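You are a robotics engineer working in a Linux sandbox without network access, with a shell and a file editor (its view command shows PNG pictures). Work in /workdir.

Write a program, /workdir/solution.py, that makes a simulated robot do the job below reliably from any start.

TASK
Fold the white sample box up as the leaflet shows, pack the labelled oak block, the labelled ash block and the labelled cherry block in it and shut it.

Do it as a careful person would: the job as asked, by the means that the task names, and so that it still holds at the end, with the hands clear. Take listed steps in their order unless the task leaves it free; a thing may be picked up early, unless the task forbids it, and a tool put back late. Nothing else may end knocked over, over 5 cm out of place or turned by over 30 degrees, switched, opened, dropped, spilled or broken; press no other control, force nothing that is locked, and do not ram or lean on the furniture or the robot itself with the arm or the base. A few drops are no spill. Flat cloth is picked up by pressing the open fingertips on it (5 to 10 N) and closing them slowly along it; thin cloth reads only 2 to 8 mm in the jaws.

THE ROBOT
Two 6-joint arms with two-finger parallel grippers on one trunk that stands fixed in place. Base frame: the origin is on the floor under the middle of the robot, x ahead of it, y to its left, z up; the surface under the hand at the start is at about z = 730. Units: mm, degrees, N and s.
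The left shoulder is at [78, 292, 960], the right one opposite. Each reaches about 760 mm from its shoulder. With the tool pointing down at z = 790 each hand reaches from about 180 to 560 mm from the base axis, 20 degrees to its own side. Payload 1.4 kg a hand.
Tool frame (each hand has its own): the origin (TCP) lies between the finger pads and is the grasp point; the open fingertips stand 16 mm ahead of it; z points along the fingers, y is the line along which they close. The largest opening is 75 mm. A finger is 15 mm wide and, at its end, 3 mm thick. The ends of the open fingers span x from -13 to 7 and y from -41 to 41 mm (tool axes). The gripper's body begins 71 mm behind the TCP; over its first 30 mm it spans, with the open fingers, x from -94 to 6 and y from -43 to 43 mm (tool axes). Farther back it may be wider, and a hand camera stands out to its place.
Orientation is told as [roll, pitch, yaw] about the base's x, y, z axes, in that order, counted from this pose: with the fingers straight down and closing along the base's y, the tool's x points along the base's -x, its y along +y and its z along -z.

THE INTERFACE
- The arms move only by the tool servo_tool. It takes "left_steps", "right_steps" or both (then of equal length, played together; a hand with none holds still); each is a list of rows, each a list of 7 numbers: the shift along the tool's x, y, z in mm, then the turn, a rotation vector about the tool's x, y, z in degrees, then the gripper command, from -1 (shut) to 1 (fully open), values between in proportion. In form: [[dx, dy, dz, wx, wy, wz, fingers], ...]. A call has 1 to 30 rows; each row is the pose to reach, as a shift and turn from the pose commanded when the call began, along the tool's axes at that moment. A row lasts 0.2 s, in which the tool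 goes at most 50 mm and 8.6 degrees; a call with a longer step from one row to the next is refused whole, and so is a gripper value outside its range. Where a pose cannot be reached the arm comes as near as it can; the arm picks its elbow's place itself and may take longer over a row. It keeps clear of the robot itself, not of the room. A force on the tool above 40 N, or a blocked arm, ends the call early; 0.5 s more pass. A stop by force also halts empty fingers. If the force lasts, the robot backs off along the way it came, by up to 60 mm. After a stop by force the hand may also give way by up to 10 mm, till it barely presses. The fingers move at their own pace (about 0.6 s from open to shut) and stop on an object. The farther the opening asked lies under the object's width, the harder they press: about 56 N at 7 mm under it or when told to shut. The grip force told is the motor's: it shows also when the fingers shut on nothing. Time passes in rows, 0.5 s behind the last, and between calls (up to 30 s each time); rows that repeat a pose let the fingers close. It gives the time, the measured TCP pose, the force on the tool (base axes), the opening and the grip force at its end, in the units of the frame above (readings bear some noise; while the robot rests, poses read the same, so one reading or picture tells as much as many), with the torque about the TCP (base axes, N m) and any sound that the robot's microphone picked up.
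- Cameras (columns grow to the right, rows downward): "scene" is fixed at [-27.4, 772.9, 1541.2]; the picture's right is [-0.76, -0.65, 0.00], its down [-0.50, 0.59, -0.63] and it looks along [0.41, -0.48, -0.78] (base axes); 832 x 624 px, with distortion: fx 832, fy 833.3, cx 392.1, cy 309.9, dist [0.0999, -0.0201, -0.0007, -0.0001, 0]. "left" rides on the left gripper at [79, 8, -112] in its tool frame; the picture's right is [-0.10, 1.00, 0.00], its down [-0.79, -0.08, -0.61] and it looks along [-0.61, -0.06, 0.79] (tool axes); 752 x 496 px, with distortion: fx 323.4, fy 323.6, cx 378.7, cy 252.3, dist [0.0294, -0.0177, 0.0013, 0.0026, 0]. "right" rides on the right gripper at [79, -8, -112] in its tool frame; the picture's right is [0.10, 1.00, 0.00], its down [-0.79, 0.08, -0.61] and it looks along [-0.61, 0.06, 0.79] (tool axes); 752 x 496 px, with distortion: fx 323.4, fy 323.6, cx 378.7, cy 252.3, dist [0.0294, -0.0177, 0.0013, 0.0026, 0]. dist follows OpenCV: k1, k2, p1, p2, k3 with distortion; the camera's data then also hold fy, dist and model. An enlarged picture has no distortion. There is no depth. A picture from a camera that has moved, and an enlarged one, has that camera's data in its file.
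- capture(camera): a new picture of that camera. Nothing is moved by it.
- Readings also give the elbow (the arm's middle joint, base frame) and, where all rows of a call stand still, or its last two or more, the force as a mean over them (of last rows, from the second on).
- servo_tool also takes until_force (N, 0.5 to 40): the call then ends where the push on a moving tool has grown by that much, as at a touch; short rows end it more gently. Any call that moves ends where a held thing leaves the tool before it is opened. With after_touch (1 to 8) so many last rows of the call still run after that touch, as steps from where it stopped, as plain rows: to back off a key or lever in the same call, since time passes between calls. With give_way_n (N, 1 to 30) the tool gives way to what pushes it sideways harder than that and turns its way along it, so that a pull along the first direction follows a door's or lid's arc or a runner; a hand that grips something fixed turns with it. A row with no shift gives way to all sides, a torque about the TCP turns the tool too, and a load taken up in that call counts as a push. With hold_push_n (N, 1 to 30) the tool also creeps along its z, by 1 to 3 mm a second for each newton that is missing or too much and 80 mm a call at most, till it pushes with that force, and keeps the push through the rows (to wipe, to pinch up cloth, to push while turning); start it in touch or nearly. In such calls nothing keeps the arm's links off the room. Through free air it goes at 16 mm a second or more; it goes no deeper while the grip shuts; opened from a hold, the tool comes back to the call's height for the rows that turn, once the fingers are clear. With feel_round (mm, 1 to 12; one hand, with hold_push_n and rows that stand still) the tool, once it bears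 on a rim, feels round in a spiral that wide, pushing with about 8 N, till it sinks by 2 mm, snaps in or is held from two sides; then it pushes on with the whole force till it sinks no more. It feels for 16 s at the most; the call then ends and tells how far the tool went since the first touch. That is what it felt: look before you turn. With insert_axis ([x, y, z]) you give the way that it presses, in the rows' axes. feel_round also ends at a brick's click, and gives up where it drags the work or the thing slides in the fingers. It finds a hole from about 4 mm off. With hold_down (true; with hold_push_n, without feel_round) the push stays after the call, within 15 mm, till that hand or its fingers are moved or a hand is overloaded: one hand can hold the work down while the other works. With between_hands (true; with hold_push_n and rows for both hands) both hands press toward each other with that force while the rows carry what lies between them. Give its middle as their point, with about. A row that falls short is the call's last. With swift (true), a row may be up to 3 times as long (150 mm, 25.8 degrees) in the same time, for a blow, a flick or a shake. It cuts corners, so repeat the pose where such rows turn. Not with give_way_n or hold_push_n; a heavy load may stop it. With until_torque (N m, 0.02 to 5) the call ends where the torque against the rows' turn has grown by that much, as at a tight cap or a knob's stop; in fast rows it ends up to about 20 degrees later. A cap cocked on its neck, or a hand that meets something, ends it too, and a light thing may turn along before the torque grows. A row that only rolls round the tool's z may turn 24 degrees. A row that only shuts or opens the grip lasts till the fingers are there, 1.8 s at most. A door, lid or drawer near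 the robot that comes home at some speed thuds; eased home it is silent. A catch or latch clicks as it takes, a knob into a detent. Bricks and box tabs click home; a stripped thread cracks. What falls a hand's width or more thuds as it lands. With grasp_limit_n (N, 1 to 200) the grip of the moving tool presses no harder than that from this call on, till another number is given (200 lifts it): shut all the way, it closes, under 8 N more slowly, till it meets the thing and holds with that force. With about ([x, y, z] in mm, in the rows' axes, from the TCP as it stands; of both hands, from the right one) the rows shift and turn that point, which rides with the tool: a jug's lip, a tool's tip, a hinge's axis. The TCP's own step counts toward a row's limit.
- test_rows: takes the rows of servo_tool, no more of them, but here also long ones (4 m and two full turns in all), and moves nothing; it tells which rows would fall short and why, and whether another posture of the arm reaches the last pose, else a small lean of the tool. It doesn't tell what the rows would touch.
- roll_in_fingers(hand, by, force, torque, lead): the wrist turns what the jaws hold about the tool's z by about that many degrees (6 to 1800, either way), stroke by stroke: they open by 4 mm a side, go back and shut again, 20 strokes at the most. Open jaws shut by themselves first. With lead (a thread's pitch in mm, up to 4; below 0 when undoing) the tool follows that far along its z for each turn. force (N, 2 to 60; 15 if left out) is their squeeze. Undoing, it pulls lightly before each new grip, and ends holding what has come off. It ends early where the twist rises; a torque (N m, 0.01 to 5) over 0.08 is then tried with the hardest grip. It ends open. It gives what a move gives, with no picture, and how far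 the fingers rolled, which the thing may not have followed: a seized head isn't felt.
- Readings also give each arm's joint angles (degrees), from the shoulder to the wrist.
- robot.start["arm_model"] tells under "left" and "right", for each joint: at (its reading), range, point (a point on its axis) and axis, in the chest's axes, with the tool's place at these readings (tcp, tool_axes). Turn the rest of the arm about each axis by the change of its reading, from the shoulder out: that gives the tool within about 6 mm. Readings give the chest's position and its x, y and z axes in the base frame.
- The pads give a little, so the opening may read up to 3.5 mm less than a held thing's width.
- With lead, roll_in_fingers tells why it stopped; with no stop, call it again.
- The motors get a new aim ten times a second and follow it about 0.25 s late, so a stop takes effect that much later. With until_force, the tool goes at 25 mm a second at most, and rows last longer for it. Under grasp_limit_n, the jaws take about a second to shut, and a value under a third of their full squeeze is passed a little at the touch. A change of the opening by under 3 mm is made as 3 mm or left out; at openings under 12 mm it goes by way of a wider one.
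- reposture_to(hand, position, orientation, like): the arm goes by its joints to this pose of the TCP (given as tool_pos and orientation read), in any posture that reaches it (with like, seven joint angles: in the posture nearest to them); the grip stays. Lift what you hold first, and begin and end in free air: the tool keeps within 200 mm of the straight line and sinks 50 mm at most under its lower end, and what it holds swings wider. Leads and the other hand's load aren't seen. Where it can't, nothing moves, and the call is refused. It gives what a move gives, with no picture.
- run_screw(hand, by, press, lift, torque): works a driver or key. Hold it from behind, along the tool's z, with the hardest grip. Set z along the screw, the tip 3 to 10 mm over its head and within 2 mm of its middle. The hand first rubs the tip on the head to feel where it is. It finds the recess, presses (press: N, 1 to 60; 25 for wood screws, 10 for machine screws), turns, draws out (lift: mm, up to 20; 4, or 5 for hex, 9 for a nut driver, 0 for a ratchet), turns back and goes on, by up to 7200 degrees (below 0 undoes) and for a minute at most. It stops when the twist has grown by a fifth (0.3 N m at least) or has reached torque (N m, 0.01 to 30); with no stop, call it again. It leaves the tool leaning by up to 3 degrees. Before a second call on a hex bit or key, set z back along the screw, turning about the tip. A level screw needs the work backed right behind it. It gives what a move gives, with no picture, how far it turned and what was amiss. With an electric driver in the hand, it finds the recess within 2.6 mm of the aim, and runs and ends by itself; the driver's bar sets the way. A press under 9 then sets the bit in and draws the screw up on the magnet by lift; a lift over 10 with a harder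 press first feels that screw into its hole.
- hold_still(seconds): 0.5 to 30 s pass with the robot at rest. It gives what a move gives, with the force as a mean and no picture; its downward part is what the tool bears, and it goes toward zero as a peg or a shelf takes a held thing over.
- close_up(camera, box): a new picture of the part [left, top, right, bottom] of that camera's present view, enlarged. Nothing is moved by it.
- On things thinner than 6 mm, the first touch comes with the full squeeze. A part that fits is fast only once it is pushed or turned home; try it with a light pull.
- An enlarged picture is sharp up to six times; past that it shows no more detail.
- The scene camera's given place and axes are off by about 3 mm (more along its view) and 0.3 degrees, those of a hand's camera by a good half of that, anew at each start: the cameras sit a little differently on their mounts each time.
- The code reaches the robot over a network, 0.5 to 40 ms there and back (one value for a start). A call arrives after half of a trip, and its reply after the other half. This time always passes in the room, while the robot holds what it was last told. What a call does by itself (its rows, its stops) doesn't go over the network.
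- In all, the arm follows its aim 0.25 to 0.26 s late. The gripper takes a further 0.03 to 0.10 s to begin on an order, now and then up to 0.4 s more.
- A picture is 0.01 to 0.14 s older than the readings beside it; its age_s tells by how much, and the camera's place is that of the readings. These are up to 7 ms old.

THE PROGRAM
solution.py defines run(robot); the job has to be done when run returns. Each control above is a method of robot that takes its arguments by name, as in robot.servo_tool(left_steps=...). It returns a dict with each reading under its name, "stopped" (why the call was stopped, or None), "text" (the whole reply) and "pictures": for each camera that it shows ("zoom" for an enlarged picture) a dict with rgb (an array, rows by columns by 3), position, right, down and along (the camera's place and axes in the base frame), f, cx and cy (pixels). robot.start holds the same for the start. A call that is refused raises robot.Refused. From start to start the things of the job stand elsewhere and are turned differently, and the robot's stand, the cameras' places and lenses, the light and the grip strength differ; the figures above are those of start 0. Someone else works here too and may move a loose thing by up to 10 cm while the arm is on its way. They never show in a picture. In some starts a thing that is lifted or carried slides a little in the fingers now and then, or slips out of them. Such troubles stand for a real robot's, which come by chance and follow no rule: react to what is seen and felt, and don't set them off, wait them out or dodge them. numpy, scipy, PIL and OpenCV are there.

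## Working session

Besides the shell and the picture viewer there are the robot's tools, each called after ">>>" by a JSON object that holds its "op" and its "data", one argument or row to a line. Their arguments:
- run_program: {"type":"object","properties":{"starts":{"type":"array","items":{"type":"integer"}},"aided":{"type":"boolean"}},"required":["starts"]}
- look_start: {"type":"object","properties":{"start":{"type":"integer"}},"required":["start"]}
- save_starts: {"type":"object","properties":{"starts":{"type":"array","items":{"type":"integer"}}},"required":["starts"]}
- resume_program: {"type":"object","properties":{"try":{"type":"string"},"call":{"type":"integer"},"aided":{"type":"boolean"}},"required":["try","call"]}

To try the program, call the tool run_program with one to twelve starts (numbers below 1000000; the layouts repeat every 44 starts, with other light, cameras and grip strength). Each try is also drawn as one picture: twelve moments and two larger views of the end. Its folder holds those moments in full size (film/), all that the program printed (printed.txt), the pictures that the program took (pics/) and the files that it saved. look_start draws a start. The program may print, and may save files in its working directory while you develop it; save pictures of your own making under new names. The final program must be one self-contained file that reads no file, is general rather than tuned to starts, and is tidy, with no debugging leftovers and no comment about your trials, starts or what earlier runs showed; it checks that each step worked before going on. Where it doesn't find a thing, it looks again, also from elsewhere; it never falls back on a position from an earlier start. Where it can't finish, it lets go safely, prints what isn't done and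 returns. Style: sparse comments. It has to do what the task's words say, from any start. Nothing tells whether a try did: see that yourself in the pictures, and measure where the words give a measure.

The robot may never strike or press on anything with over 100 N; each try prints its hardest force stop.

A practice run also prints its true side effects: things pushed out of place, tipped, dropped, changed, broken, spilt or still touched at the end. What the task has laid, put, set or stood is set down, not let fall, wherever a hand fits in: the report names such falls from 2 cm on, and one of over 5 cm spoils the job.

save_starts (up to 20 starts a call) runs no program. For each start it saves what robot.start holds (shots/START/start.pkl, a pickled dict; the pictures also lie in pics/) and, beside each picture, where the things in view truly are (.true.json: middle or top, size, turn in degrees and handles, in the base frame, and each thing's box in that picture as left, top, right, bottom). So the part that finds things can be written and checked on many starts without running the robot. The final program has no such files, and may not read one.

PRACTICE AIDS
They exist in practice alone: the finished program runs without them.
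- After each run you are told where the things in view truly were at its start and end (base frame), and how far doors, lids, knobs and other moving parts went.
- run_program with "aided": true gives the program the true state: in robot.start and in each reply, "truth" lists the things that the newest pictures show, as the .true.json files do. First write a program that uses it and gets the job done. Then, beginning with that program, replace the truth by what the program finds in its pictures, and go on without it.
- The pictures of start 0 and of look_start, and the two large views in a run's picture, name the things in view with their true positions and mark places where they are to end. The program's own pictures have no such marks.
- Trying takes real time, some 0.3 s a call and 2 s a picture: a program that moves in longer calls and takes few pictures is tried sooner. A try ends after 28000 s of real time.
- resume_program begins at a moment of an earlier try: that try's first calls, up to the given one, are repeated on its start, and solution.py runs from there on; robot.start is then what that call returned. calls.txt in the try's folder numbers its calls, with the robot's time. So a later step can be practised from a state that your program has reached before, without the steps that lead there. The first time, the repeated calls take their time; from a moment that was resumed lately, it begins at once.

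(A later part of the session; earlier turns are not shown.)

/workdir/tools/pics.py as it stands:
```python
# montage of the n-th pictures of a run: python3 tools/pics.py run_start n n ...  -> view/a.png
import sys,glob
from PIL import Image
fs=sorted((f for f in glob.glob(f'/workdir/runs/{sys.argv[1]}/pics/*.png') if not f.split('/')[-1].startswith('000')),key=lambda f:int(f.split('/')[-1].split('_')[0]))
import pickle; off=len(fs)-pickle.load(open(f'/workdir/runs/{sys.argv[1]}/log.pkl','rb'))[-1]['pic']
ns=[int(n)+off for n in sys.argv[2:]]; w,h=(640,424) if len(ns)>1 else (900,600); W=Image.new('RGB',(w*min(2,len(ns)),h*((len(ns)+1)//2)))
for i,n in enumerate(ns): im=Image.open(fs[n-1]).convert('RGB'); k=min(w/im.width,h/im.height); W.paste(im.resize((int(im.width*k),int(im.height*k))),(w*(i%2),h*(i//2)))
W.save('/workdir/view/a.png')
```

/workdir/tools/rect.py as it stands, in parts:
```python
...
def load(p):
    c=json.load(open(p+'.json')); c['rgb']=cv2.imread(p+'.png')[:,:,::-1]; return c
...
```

```bash
cd /workdir; for s in 5 16 23 19 3 14 10 26 34 8 41; do echo "=== $s"; grep -E "be[+-]=" runs/089_start$s/log.txt | sed -E 's/^([0-9]+) +(check|peek|[a-z0-9]+) .*(be[+-]=[-0-9]+)( .*(be[+-]=[-0-9]+))?.*/\1:\2:\3 \5/' | tr '\n' ';' | cut -c1-600; echo; grep -E "DO (Ear back|Lift)" runs/089_start$s/log.txt | cut -c1-70 | tr '\n' ';'; echo; grep -E "  up g" runs/089_start$s/log.txt | tail -1 | cut -c1-150; done
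```

```text
=== 5
105:over:be-=-8 ;115:check:be-=-1 ;187:over:be+=-15 ;197:check:be+=-1 ;217:over:be+=155 ;226:check:be+=90 ;296:over:be-=164 ;305:check:be-=93 ;417:check:be+=77 ;1020:up:be+=82 ;1055:154:be+=88 ;

197 DO Ear back ear+ left [-1.0, 0.0] score 25 hold [ -60. -165.] [ 0.;275 DO Ear back ear- left [1.0, -12.0] score 23 hold [ -60. -165.] [-0;1002 DO Lift  left [-1.0, 8.0] score 13 hold [ 55.  -83.2] [ 0.  0. -1;
1020    up g 2.8 14.8 p300 back=25 inner=90 wing-=78 lid=63 be+=82 box(401, 68, -13, 5)
=== 16
145:over:be-=-10 ;155:check:be-=-1 ;229:over:be+=-14 ;239:check:be+=-1 ;261:over:be+=136 ;270:check:be+=79 ;358:over:be-=164 ;367:check:be-=92 ;1040:up:be+=82 ;1050:check:be+=79 ;1256:154:be+=88 ;1258:loose:be+=82 ;1266:peek:be+=79 ;

239 DO Ear back ear+ left [-1.0, -12.0] score 15 hold [ -60. -165.] [ ;338 DO Ear back ear- left [1.0, -12.0] score 23 hold [  60. -165.] [ 0;1022 DO Lift  left [-1.0, 8.0] score 3 hold [ 55.  -83.2] [ 0.  0. -1.;
1040    up g 2.6 16.3 p304 back=26 inner=92 wing-=78 lid=61 be+=82 box(403, 88, -13, 5)
=== 23
128:over:be-=-8 ;138:check:be-=-1 ;239:over:be+=-14 ;249:check:be+=-1 ;267:over:be+=132 ;276:check:be+=76 ;296:over:be+=135 ;305:check:be+=80 ;374:over:be-=165 ;383:check:be-=93 ;1043:squeezed:be+=89 ;

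249 DO Ear back ear+ left [-1.0, -12.0] score 15 hold [ -60. -165.] [ ;276 DO Ear back ear+ left [-1.0, -12.0] score 15 hold [ -60. -165.] [ ;354 DO Ear back ear- left [1.0, -12.0] score 23 hold [  60. -165.] [ 0;994 DO Lift  left [-1.0, 8.0] score 5 hold [ 55.  -83.2] [ 0.  0. -1.];
1010    up g 2.8 14.4 p292 wing-=80 back=50 top=80 lid=38 inner=100 box(408, 94, -15, 2)
=== 19
125:over:be+=-13 ;135:check:be+=-1 ;233:over:be-=-11 ;243:check:be-=-1 ;263:over:be+=136 ;272:check:be+=79 ;294:over:be+=135 ;303:check:be+=80 ;391:over:be-=164 ;400:check:be-=92 ;1046:squeezed:be+=90 ;

243 DO Ear back ear+ left [-1.0, -12.0] score 15 hold [ -60. -165.] [ ;272 DO Ear back ear+ left [-1.0, -12.0] score 13 hold [ -60. -165.] [ ;372 DO Ear back ear- left [1.0, 0.0] score 23 hold [  60. -165.] [ 0. ;995 DO Lift  left [-1.0, 16.0] score 18 hold [ 55.  -83.2] [ 0.  0. -1;
1013    up g 2.7 14.1 p290 top=77 inner=104 back=65 lid=20 wing-=73 box(382, 98, -8, 1)
=== 3
103:over:be+=-15 ;113:check:be+=-1 ;207:over:be-=-11 ;217:check:be-=-1 ;237:over:be+=160 ;246:check:be+=91 ;315:over:be-=164 ;324:check:be-=93 ;

217 DO Ear back ear+ left [-1.0, 0.0] score 26 hold [ -60. -165.] [ 0.;295 DO Ear back ear- left [1.0, 0.0] score 25 hold [ -60. -165.] [ 0. ;1055 DO Lift  left [1.0, 8.0] score 12 hold [  0.  -83.2] [ 0.5 -0.  -;
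1075    up g 2.7 14.4 p307 back=78 lid=4 wing+=82 box(372, 131, -16, 1)
=== 14
216:over:be-=-9 ;225:check:be-=-1 ;298:over:be+=-16 ;308:check:be+=-4 ;349:over:be+=147 ;358:check:be+=86 ;429:over:be-=164 ;438:check:be-=92 ;591:check:be-=96 ;1097:up:be+=89 ;1107:check:be+=86 ;1150:squeezed:be+=90 ;

327 DO Ear back ear+ left [-1.0, 0.0] score 18 hold [   0. -165.] [ 0.;409 DO Ear back ear- left [1.0, 0.0] score 24 hold [   0. -165.] [ 0.3;1081 DO Lift  left [1.0, 8.0] score 17 hold [  0.  -83.2] [ 0.7  0.  -;
1097    up g 2.5 15.4 p320 top=78 inner=102 lid=4 wing+=82 be+=89
=== 10
110:over:be+=-17 ;120:check:be+=-4 ;223:over:be-=-10 ;233:check:be-=-1 ;253:over:be+=158 ;262:check:be+=91 ;351:over:be-=164 ;360:check:be-=93 ;

233 DO Ear back ear+ left [-1.0, 0.0] score 21 hold [ -60. -165.] [ 0.;331 DO Ear back ear- left [1.0, 0.0] score 24 hold [   0. -165.] [ 0. ;904 DO Lift  left [-1.0, 8.0] score 13 hold [ 55.  -83.2] [ 0.  0. -1.;
922    up g 2.6 13.5 p261 back=79 wing-=81 lid=2 box(390, 84, -15, 1)
=== 26
184:over:be-=-10 ;193:check:be-=-1 ;289:over:be+=-14 ;299:check:be+=-1 ;317:over:be+=156 ;326:check:be+=91 ;398:over:be-=164 ;407:check:be-=92 ;562:check:be-=95 ;

299 DO Ear back ear+ left [-1.0, 0.0] score 21 hold [ -60. -165.] [ 0.;377 DO Ear back ear- left [1.0, 0.0] score 24 hold [ -60. -165.] [-0.1;995 DO Lift  left [-1.0, 8.0] score 7 hold [ 55.  -83.2] [ 0.  0. -1.];
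1013    up g 2.8 13.3 p291 inner=101 back=78 wing-=82 lid=4 box(377, 111, -13, 1)
=== 34
108:over:be+=-18 ;118:check:be+=-6 ;214:over:be-=-8 ;224:check:be-=-1 ;244:over:be+=154 ;253:check:be+=90 ;319:over:be-=164 ;328:check:be-=93 ;

224 DO Ear back ear+ left [-1.0, 0.0] score 26 hold [   0. -165.] [ 0.;299 DO Ear back ear- left [1.0, 0.0] score 26 hold [  60. -165.] [ 0. ;955 DO Lift  left [1.0, 8.0] score 18 hold [  0.  -83.2] [ 0.5 -0.  -0;
974    up g 2.6 15.0 p282 back=81 lid=2 wing+=82 box(362, 110, -9, 1)
=== 8
100:over:be+=-14 ;110:check:be+=-1 ;206:over:be-=-12 ;216:check:be-=-1 ;235:over:be+=161 ;244:check:be+=91 ;315:over:be-=165 ;324:check:be-=93 ;

216 DO Ear back ear+ left [-1.0, 0.0] score 25 hold [ -60. -165.] [ 0.;293 DO Ear back ear- left [1.0, 0.0] score 24 hold [ -60. -165.] [ 0. ;979 DO Lift  left [1.0, 8.0] score 14 hold [ 55.  -83.2] [ 0.7 -0.  -0;
996    up g 2.6 13.7 p280 back=81 lid=4 wing+=82 box(357, 175, -17, 0)
=== 41
108:over:be-=-9 ;118:check:be-=-1 ;190:over:be+=-14 ;200:check:be+=-1 ;220:over:be+=156 ;229:check:be+=91 ;298:over:be-=165 ;307:check:be-=93 ;

200 DO Ear back ear+ left [-1.0, 0.0] score 25 hold [ -60. -165.] [ 0.;278 DO Ear back ear- left [1.0, 0.0] score 26 hold [   0. -165.] [ 0. ;946 DO Lift  left [-1.0, 8.0] score 13 hold [ 55.  -83.2] [ 0.  0. -1.;
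964    up g 2.7 15.9 p281 back=76 wing-=80 inner=87 lid=3 box(421, 81, -14, 1)
```

```bash
cd /workdir; awk '$1>=375 && $1<=420' runs/089_start5/log.txt | cut -c1-220; echo; grep -h "DO Ear back ear+" runs/089_start*/log.txt | cut -c1-200
```

```text
376    lifted g 1.9 52.0 [41.6 80.1] [39.8 80.6] p113 side-=78 fe-=77 front=49 top=7 inner=20 side+=80 fe+=79
379    grasp g 2.2 52.0 [32.  50.7] [30.1 51.8] p114 side-=76 front=54 top=0 inner=7 side+=78
385    stood g 2.2 51.8 [ 1.7 62.6] [-0.5 62.7] p115 fe-=88 front=85 inner=5 fe+=88
390    deep g 2.8 18.3 [13.8 46.6] [11.  46.9] p116 fe-=84 front=74 top=7 inner=7 fe+=85
392    bent g 4.7 14.9 [42.1 26. ] [37.5 25.1] p117 fe-=75 front=29 top=57 inner=17 fe+=76
401 check p120 t656 sup 681 0.93 err [-1.5  2.4  0.3] front~39.7+-0.6 inner~40.8+-5.6 | front=39 top=30 inner=11 
401 == locking the front wall t656 cpu50 wall773
401 -- ck
401 -- ck
401 DO Wall side+ left [35.0, 1.0, -15.0] score 23 at [425.  52.  -4.]
405   glance p122 [1.4 0.5 0. ] sup 74 0.97
408    wall g 2.2 52.2 
417 check p125 t678 sup 562 0.93 err [-2.   3.2 -0.3] side+~83.6+-0.4 | side+=84 fe+=78 be+=77 box(428, 50, -3, 0) 
417 -- ck
417 DO Wall side- left [0.0, -1.0, 0.0] score 28 at [426.  53.  -3.]

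233 DO Ear back ear+ left [-1.0, 0.0] score 21 hold [ -60. -165.] [ 0.  0. -1.] -12.0 at [365. 102.  22.]
223 DO Ear back ear+ left [-1.0, 0.0] score 25 hold [   0. -165.] [ 0.  0. -1.] -12.0 at [422. 151.  -7.]
327 DO Ear back ear+ left [-1.0, 0.0] score 18 hold [   0. -165.] [ 0.  0. -1.] -12.0 at [433. 227. -18.]
239 DO Ear back ear+ left [-1.0, -12.0] score 15 hold [ -60. -165.] [ 0.4  0.  -0.9] -12.0 at [461. 119.  35.]
243 DO Ear back ear+ left [-1.0, -12.0] score 15 hold [ -60. -165.] [ 0.  0. -1.] -12.0 at [371. 106.  38.]
272 DO Ear back ear+ left [-1.0, -12.0] score 13 hold [ -60. -165.] [ 0.  0. -1.] -12.0 at [367. 104.  40.]
249 DO Ear back ear+ left [-1.0, -12.0] score 15 hold [ -60. -165.] [ 0.  0. -1.] -12.0 at [458. 105.  36.]
276 DO Ear back ear+ left [-1.0, -12.0] score 15 hold [ -60. -165.] [ 0.  0. -1.] -12.0 at [457. 103.  38.]
299 DO Ear back ear+ left [-1.0, 0.0] score 21 hold [ -60. -165.] [ 0.6  0.  -0.8] -12.0 at [477. 189.  37.]
217 DO Ear back ear+ left [-1.0, 0.0] score 26 hold [ -60. -165.] [ 0.  0. -1.] -12.0 at [383. 193.  27.]
224 DO Ear back ear+ left [-1.0, 0.0] score 26 hold [   0. -165.] [ 0.  0. -1.] -12.0 at [373. 205.   1.]
200 DO Ear back ear+ left [-1.0, 0.0] score 25 hold [ -60. -165.] [ 0.  0. -1.] -12.0 at [407.  94.  18.]
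197 DO Ear back ear+ left [-1.0, 0.0] score 25 hold [ -60. -165.] [ 0.  0. -1.] -12.0 at [421.  73.  18.]
216 DO Ear back ear+ left [-1.0, 0.0] score 25 hold [ -60. -165.] [ 0.  0. -1.] -12.0 at [354. 200.  37.]
```

```bash
cd /workdir; awk '$1>=975' runs/089_start8/log.txt | cut -c1-260
```

```text
976   blocks p274
979   blocks p275 cherry cherry [ 10.9 -11.5  -1.5] -1 m2 ; oak oak [ 11.2 -10.3  -1.5] -1 m3 ; ash ash [11.6 -9.6 -1.5] -2 m12 ;
979 == shutting the lid t1656 cpu130 wall1827
979 -- ck
979 -- ck
979 DO Lift  left [1.0, 8.0] score 14 hold [ 55.  -83.2] [ 0.7 -0.  -0.7] -5.0 at [359. 152. -17.]
985   glance p277 [-4.5 -3.6  0.2] sup 57 0.75
994    wing g 2.6 16.6 
996    up g 2.6 13.7 p280 back=81 lid=4 wing+=82 box(357, 175, -17, 0)
1006 check p283 t1704 sup 285 0.40 err [38.8 -5.2 -1.2] back~27.9+-2.2 lid~2.4+-2.8 | back=30 lid=-1 wing+=59 box(319, 110, -2, 0) BAD be+:-6/91 wing+:104/59 be-:114/94 wing-:-0/56
1012 check p286 t1725 sup 286 0.22 err [ 25.2   2.6 -10.1] back~0.1+-1.2 lid~55.1+-1.5 |  BAD back:0/30 lid:55/-1 be+:96/91 be-:-68/94 wing-:11/56
1018 check p289 t1743 sup 520 0.42 err [ 40.  -11.7  -1.6] back~24.3+-1.5 lid~4.9+-1.9 |  BAD back:24/30 lid:5/-1 tuck:107/101 wing+:106/59 wing-:-11/56
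1024 check p292 t1769 sup 444 0.45 err [ 38.4 -10.4  -0.9] back~28.9+-1.9 lid~-0.2+-2.5 |  BAD be+:4/91 wing+:102/59 be-:86/94 wing-:5/56
1027    peek p293 
1027 END t1786 cpu178 wall2003 mem416
```

```bash
cd /workdir; cat tools/rows.py; python3 - <<'E'
import pickle,numpy as np
np.set_printoptions(suppress=True,precision=1,linewidth=200)
L=pickle.load(open('runs/089_start8/log.pkl','rb'))
for d in L:
    if 984<=d['n']<=1004 and 'right_tool_pos' in d:
        print(d['n'],d['kind'],'R',d['right_tool_pos'],d['right_orientation'],d['right_opening'],d['right_force'],'| L',d['left_tool_pos'],d['left_opening'],d['left_force'])
E
python3 tools/pics.py 089_start8 278 280 281 283
```

```text
# rows.py run first last hand : readings per call
import pickle,sys,glob,numpy as np
np.set_printoptions(suppress=True,precision=1,linewidth=200)
d=glob.glob(f'/workdir/runs/{sys.argv[1]}*')[0]; L=pickle.load(open(d+'/log.pkl','rb')); h=sys.argv[4]
for i in range(int(sys.argv[2])-1,min(len(L),int(sys.argv[3]))):
    r=L[i]
    if h+'_opening' not in r: continue
    a=r['arms'][h]; B=r['box'][:3,:3].T
    print(i+1,r['time'],'open',r[h+'_opening'],float(a['opening']),'G',r[h+'_grasp_force'],'lead',B@(a['sent'][:3,3]-r[h+'_tool_pos']),'pos',B@(r[h+'_tool_pos']-r['box'][:3,3]),'ori',r[h+'_orientation'],'F',-B@r[h+'_force'],{t['name'][17:]:t['now'] for t in r.get('truth') or [] if any(k in t['name'] for k in sys.argv[5:]) and 'now' in t})
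986 servo_tool  R [374.9, 66.9, 809.9] [-13.9, 44.8, 149.3] 28.5 [-3.5, -8.1, 15.4] | L [506.8, 357.8, 806.3] 68.1 [-5.3, -1.0, 1.7]
987 servo_tool  R [378.1, 73.6, 811.4] [-17.5, 45.1, 146.5] 0.7 [-3.0, -9.1, 15.2] | L [506.9, 357.8, 806.3] 68.1 [-5.8, -0.8, 0.5]
988 servo_tool  R [377.6, 74.5, 809.4] [-17.2, 44.7, 147.0] 0.7 [-3.2, -5.5, 18.9] | L [506.9, 357.8, 806.2] 68.1 [-5.6, -0.5, 0.5]
989 hold_still  R [377.6, 74.5, 809.4] [-17.2, 44.7, 147.0] 0.7 [-2.7, -4.3, 18.4] | L [506.9, 357.9, 806.2] 68.1 [-5.5, 0.3, 0.7]
992 servo_tool  R [377.6, 74.5, 809.4] [-17.2, 44.7, 146.9] 0.7 [-2.2, -4.8, 18.6] | L [514.2, 365.3, 766.9] 68.1 [-3.5, -0.4, 2.1]
993 servo_tool  R [377.7, 74.7, 809.3] [-17.5, 44.6, 146.7] 0.7 [-2.6, -3.9, 19.6] | L [515.4, 367.8, 763.7] 2.2 [-2.1, -0.6, 1.0]
994 servo_tool  R [377.7, 74.7, 809.3] [-17.5, 44.6, 146.7] 0.7 [-2.1, -4.0, 18.3] | L [515.4, 367.8, 763.7] 2.6 [-1.5, -0.1, 1.4]
995 servo_tool  R [377.9, 75.1, 809.1] [-17.3, 44.6, 146.9] 0.7 [-2.8, -3.8, 18.5] | L [472.9, 227.6, 881.7] 2.6 [0.7, 3.6, 1.0]
997 servo_tool  R [378.0, 75.2, 809.1] [-17.4, 44.6, 146.8] 0.7 [-3.0, -4.0, 18.5] | L [499.3, 307.1, 896.0] 40.0 [6.4, -0.3, -0.7]
998 servo_tool  R [379.5, 73.8, 812.9] [-18.3, 44.9, 145.9] 0.7 [0.7, 5.5, 7.2] | L [499.2, 306.9, 895.9] 40.0 [1.3, 0.2, -1.4]
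999 servo_tool  R [379.8, 76.1, 812.8] [-20.0, 44.4, 144.5] 27.8 [0.2, 1.9, 7.3] | L [499.2, 306.9, 896.0] 40.0 [1.6, -0.5, 0.2]
1000 servo_tool  R [348.1, -26.0, 813.9] [-13.9, 43.1, 148.9] 28.1 [0.2, 6.8, -3.5] | L [499.3, 306.8, 896.1] 40.0 [1.5, 1.1, -1.4]
1001 servo_tool  R [347.9, -26.4, 813.7] [-13.8, 43.1, 149.0] 27.8 [0.6, 5.1, -2.4] | L [325.5, 386.5, 965.2] 40.0 [3.7, 2.6, 1.0]
1002 servo_tool  R [307.4, 138.9, 952.0] [-46.6, 9.1, 159.3] 27.8 [1.8, 4.9, -3.3] | L [325.3, 386.5, 965.1] 40.0 [3.3, 1.2, 1.9]
1003 hold_still  R [307.0, 139.4, 952.1] [-46.6, 9.1, 159.3] 27.8 [0.3, 0.2, -2.3] | L [325.3, 386.5, 965.1] 40.0 [2.4, 1.4, 2.2]
```

View /workdir/view/a.png

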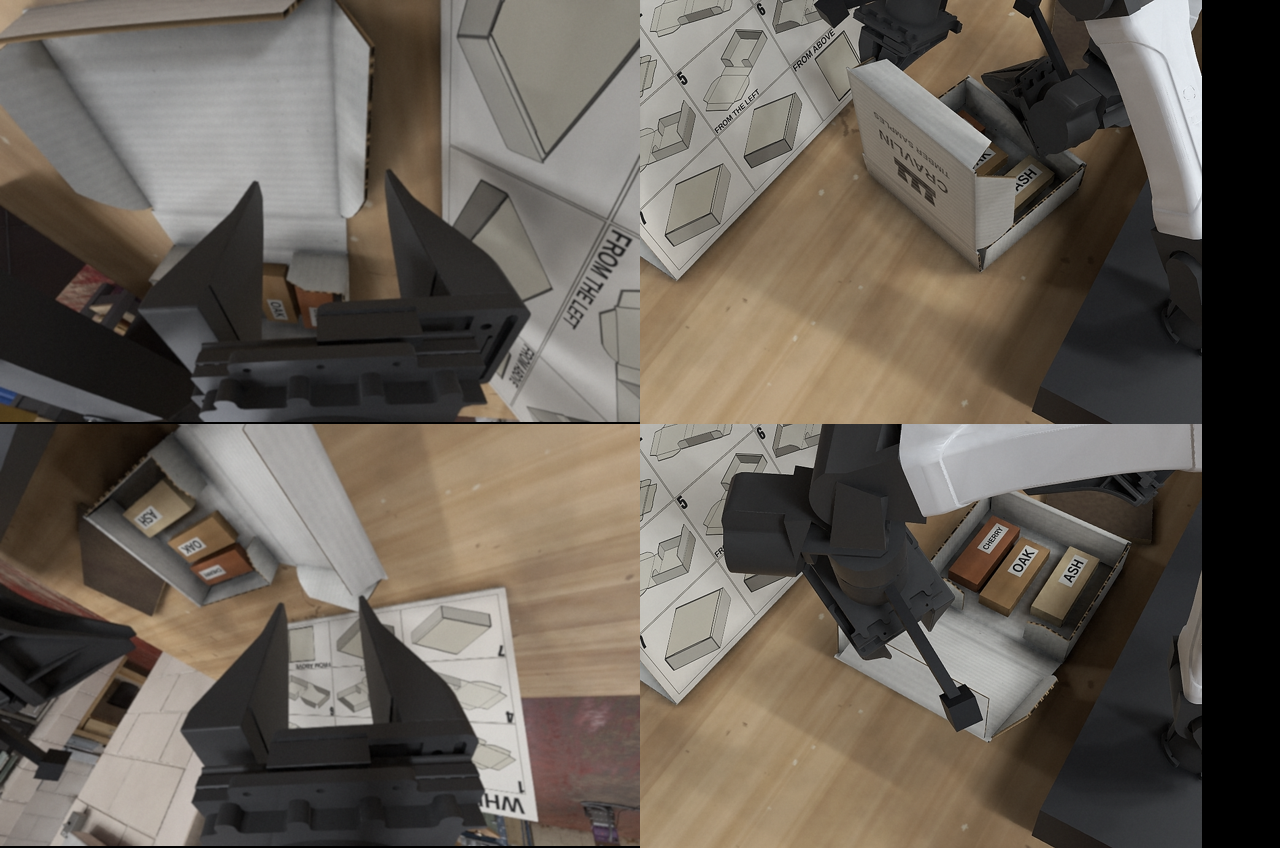

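```bash
cd /workdir; awk '$1>=946' runs/089_start41/log.txt | cut -c1-230; echo; awk '$1>=904' runs/089_start10/log.txt | cut -c1-200
```

```text
946   blocks p276 cherry cherry [-5.3 -8.8 -1.5] -1 m3 ; oak oak [-5.4 -9.5 -1.5] -2 m3 ; ash ash [-5.5 -7.8 -1.5] -1 m4 ;
946 == shutting the lid t1560 cpu137 wall1696
946 -- ck
946 -- ck
946 DO Lift  left [-1.0, 8.0] score 13 hold [ 55.  -83.2] [ 0.  0. -1.] -5.0 at [419.  78. -18.]
951   glance p278 [-0.5 -3.3 -0. ] sup 68 0.91
957   glance p280 [1. 4. 0.] sup 124 0.96
962    wing g 2.7 17.8 
964    up g 2.7 15.9 p281 back=76 wing-=80 inner=87 lid=3 box(421, 81, -14, 1)
974 check p284 t1609 sup 660 0.78 err [-5.8 -7.7 -0.8] back~29.5+-0.9 lid~-1.9+-1.2 | back=29 wing-=55 top=92 lid=-1 box(424, 82, -16, 0) 
974 -- ck
974 DO Push  left [-1.0, -24.0] score 23 hold [ 55.  -83.2] [ 0.3  0.  -1. ] -5.0 hold [ 45.  -69.4] [ 0.   0.6 -0.8] -1.0 at [418.  74. -17.]
979   glance p286 [ 0.2 -3.9 -0.2] sup 67 0.92
985   glance p288 [ 0.4  0.7 -0. ] sup 40 0.95
988    124 g 74.1 0.1 p289 back=91 inner=89 lid=33
997    squeezed g 74.5 3.5 p290 wing-=108 top=90 lid=37 wing+=78 box(419, 81, -15, 1)
999    154 g 74.5 3.3 p291 wing-=125 lid=42 wing+=81 box(435, 68, -24, 0)
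1001    loose g 74.5 2.4 p292 wing-=107 lid=56 wing+=87 box(409, 70, -25, 0)
1007    propped g 74.5 1.8 p293 wing-=98 lid=58 tuck=109 box(412, 76, -18, 0)
1009    entered g 73.7 0.1 p294 wing-=88 lid=75 box(408, 79, -10, 0)
1011    lag 17.5
1013    pressed g 73.7 0.1 p295 tuck=102 box(409, 76, -10, 0)
1020 check p298 t1686 sup 315 0.55 err [ 3.5 -9.4 -1.4] back~89.9+-1.2 lid~75.4+-1.1 |  BAD tuck:92/102
1026 check p301 t1698 sup 625 0.50 err [ 5.2 -9.9 -1.4] back~92.8+-0.8 lid~73.1+-0.7 |  BAD tuck:92/102
1032 check p304 t1709 sup 530 0.42 err [  9.  -10.9  -1.4] back~89.4+-0.9 lid~75.0+-0.7 |  BAD tuck:92/102
1038 check p307 t1724 sup 517 0.44 err [ 10.7 -11.2  -1.4] back~88.9+-1.0 lid~75.5+-0.8 |  BAD tuck:92/102
1041    peek p308 
1041 END t1737 cpu162 wall1916 mem495

904   blocks p256 oak oak [ -6.9 -10.9  -1.5] -1 m3 ; ash ash [-5.5 -9.7 -1.5] -1 m3 ; cherry cherry [ -5.9 -10.4  -1.5] -1 m3 ;
904 == shutting the lid t1497 cpu132 wall1715
904 -- ck
904 -- ck
904 DO Lift  left [-1.0, 8.0] score 13 hold [ 55.  -83.2] [ 0.  0. -1.] -5.0 at [389.  77. -18.]
909   glance p258 [-2.8  1.9  0.4] sup 62 0.78
915   glance p260 [-0.4  0.1 -0.3] sup 103 0.94
920    wing g 2.6 13.6 
922    up g 2.6 13.5 p261 back=79 wing-=81 lid=2 box(390, 84, -15, 1)
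932 check p264 t1543 sup 632 0.77 err [-3.6 -5.1 -0.3] back~32.3+-0.9 lid~0.2+-1.1 | top=78 back=32 wing-=59 lid=0 box(392, 85, -16, 0) BAD front:83/90
932 -- ck
932 DO Push  left [-1.0, -24.0] score 20 hold [ 55.  -83.2] [ 0.3  0.  -1. ] -5.0 hold [ 45.  -69.4] [ 0.   0.6 -0.8] -1.0 at [388.  80. -16.]
937   glance p266 [ 0.8 -0.5 -0.1] sup 73 0.75
943   glance p268 [-0.2 -0.1  0.1] sup 2 0.04
946    124 g 74.1 0.5 p269 inner=102 back=91 lid=32 box(393, 87, -15, 0)
954    squeezed g 74.6 2.4 p270 wing-=105 wing+=111 box(398, 78, -12, 0)
956    154 g 74.4 2.4 p271 wing-=108 lid=60 wing+=121
958    loose g 73.9 0.1 p272 wing-=87 wing+=86 box(394, 81, -12, 0)
962    propped g 74.1 0.7 p273 tuck=111
964    entered g 74.1 0.7 p274 lid=86 tuck=103 box(390, 87, -9, 0)
966    lag -9.5
967    lag -7.1
968    lag -2.2
969    lag -1.7
971    pressed g 74.1 1.1 p275 lid=92 wing+=88 box(392, 85, -10, 0)
978 check p278 t1626 sup 432 0.85 err [-4.8 -4.1 -0.1] back~97.1+-1.2 lid~81.9+-1.4 |  BAD front:83/90 back:97/90 lid:82/92 tuck:92/102
983 check p281 t1638 sup 415 0.86 err [-4.7 -4.  -0.1] back~97.7+-1.2 lid~81.6+-1.4 |  BAD front:83/90 back:98/90 lid:82/92 tuck:92/102
986   blocks p282
989    peek p283 
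989 END t1651 cpu145 wall1910 mem435
```

```bash
cd /workdir; cat tools/pics.py; python3 tools/pics.py 089_start41 289 290 291 292 293 294 295 296 297
```

```text
# montage of the n-th pictures of a run: python3 tools/pics.py run_start n n ...  -> view/a.png
import sys,glob
from PIL import Image
fs=sorted((f for f in glob.glob(f'/workdir/runs/{sys.argv[1]}/pics/*.png') if not f.split('/')[-1].startswith('000')),key=lambda f:int(f.split('/')[-1].split('_')[0]))
import pickle; off=len(fs)-pickle.load(open(f'/workdir/runs/{sys.argv[1]}/log.pkl','rb'))[-1]['pic']
ns=[int(n)+off for n in sys.argv[2:]]; w,h=(640,424) if len(ns)>1 else (900,600); W=Image.new('RGB',(w*min(2,len(ns)),h*((len(ns)+1)//2)))
for i,n in enumerate(ns): im=Image.open(fs[n-1]).convert('RGB'); k=min(w/im.width,h/im.height); W.paste(im.resize((int(im.width*k),int(im.height*k))),(w*(i%2),h*(i//2)))
W.save('/workdir/view/a.png')
```

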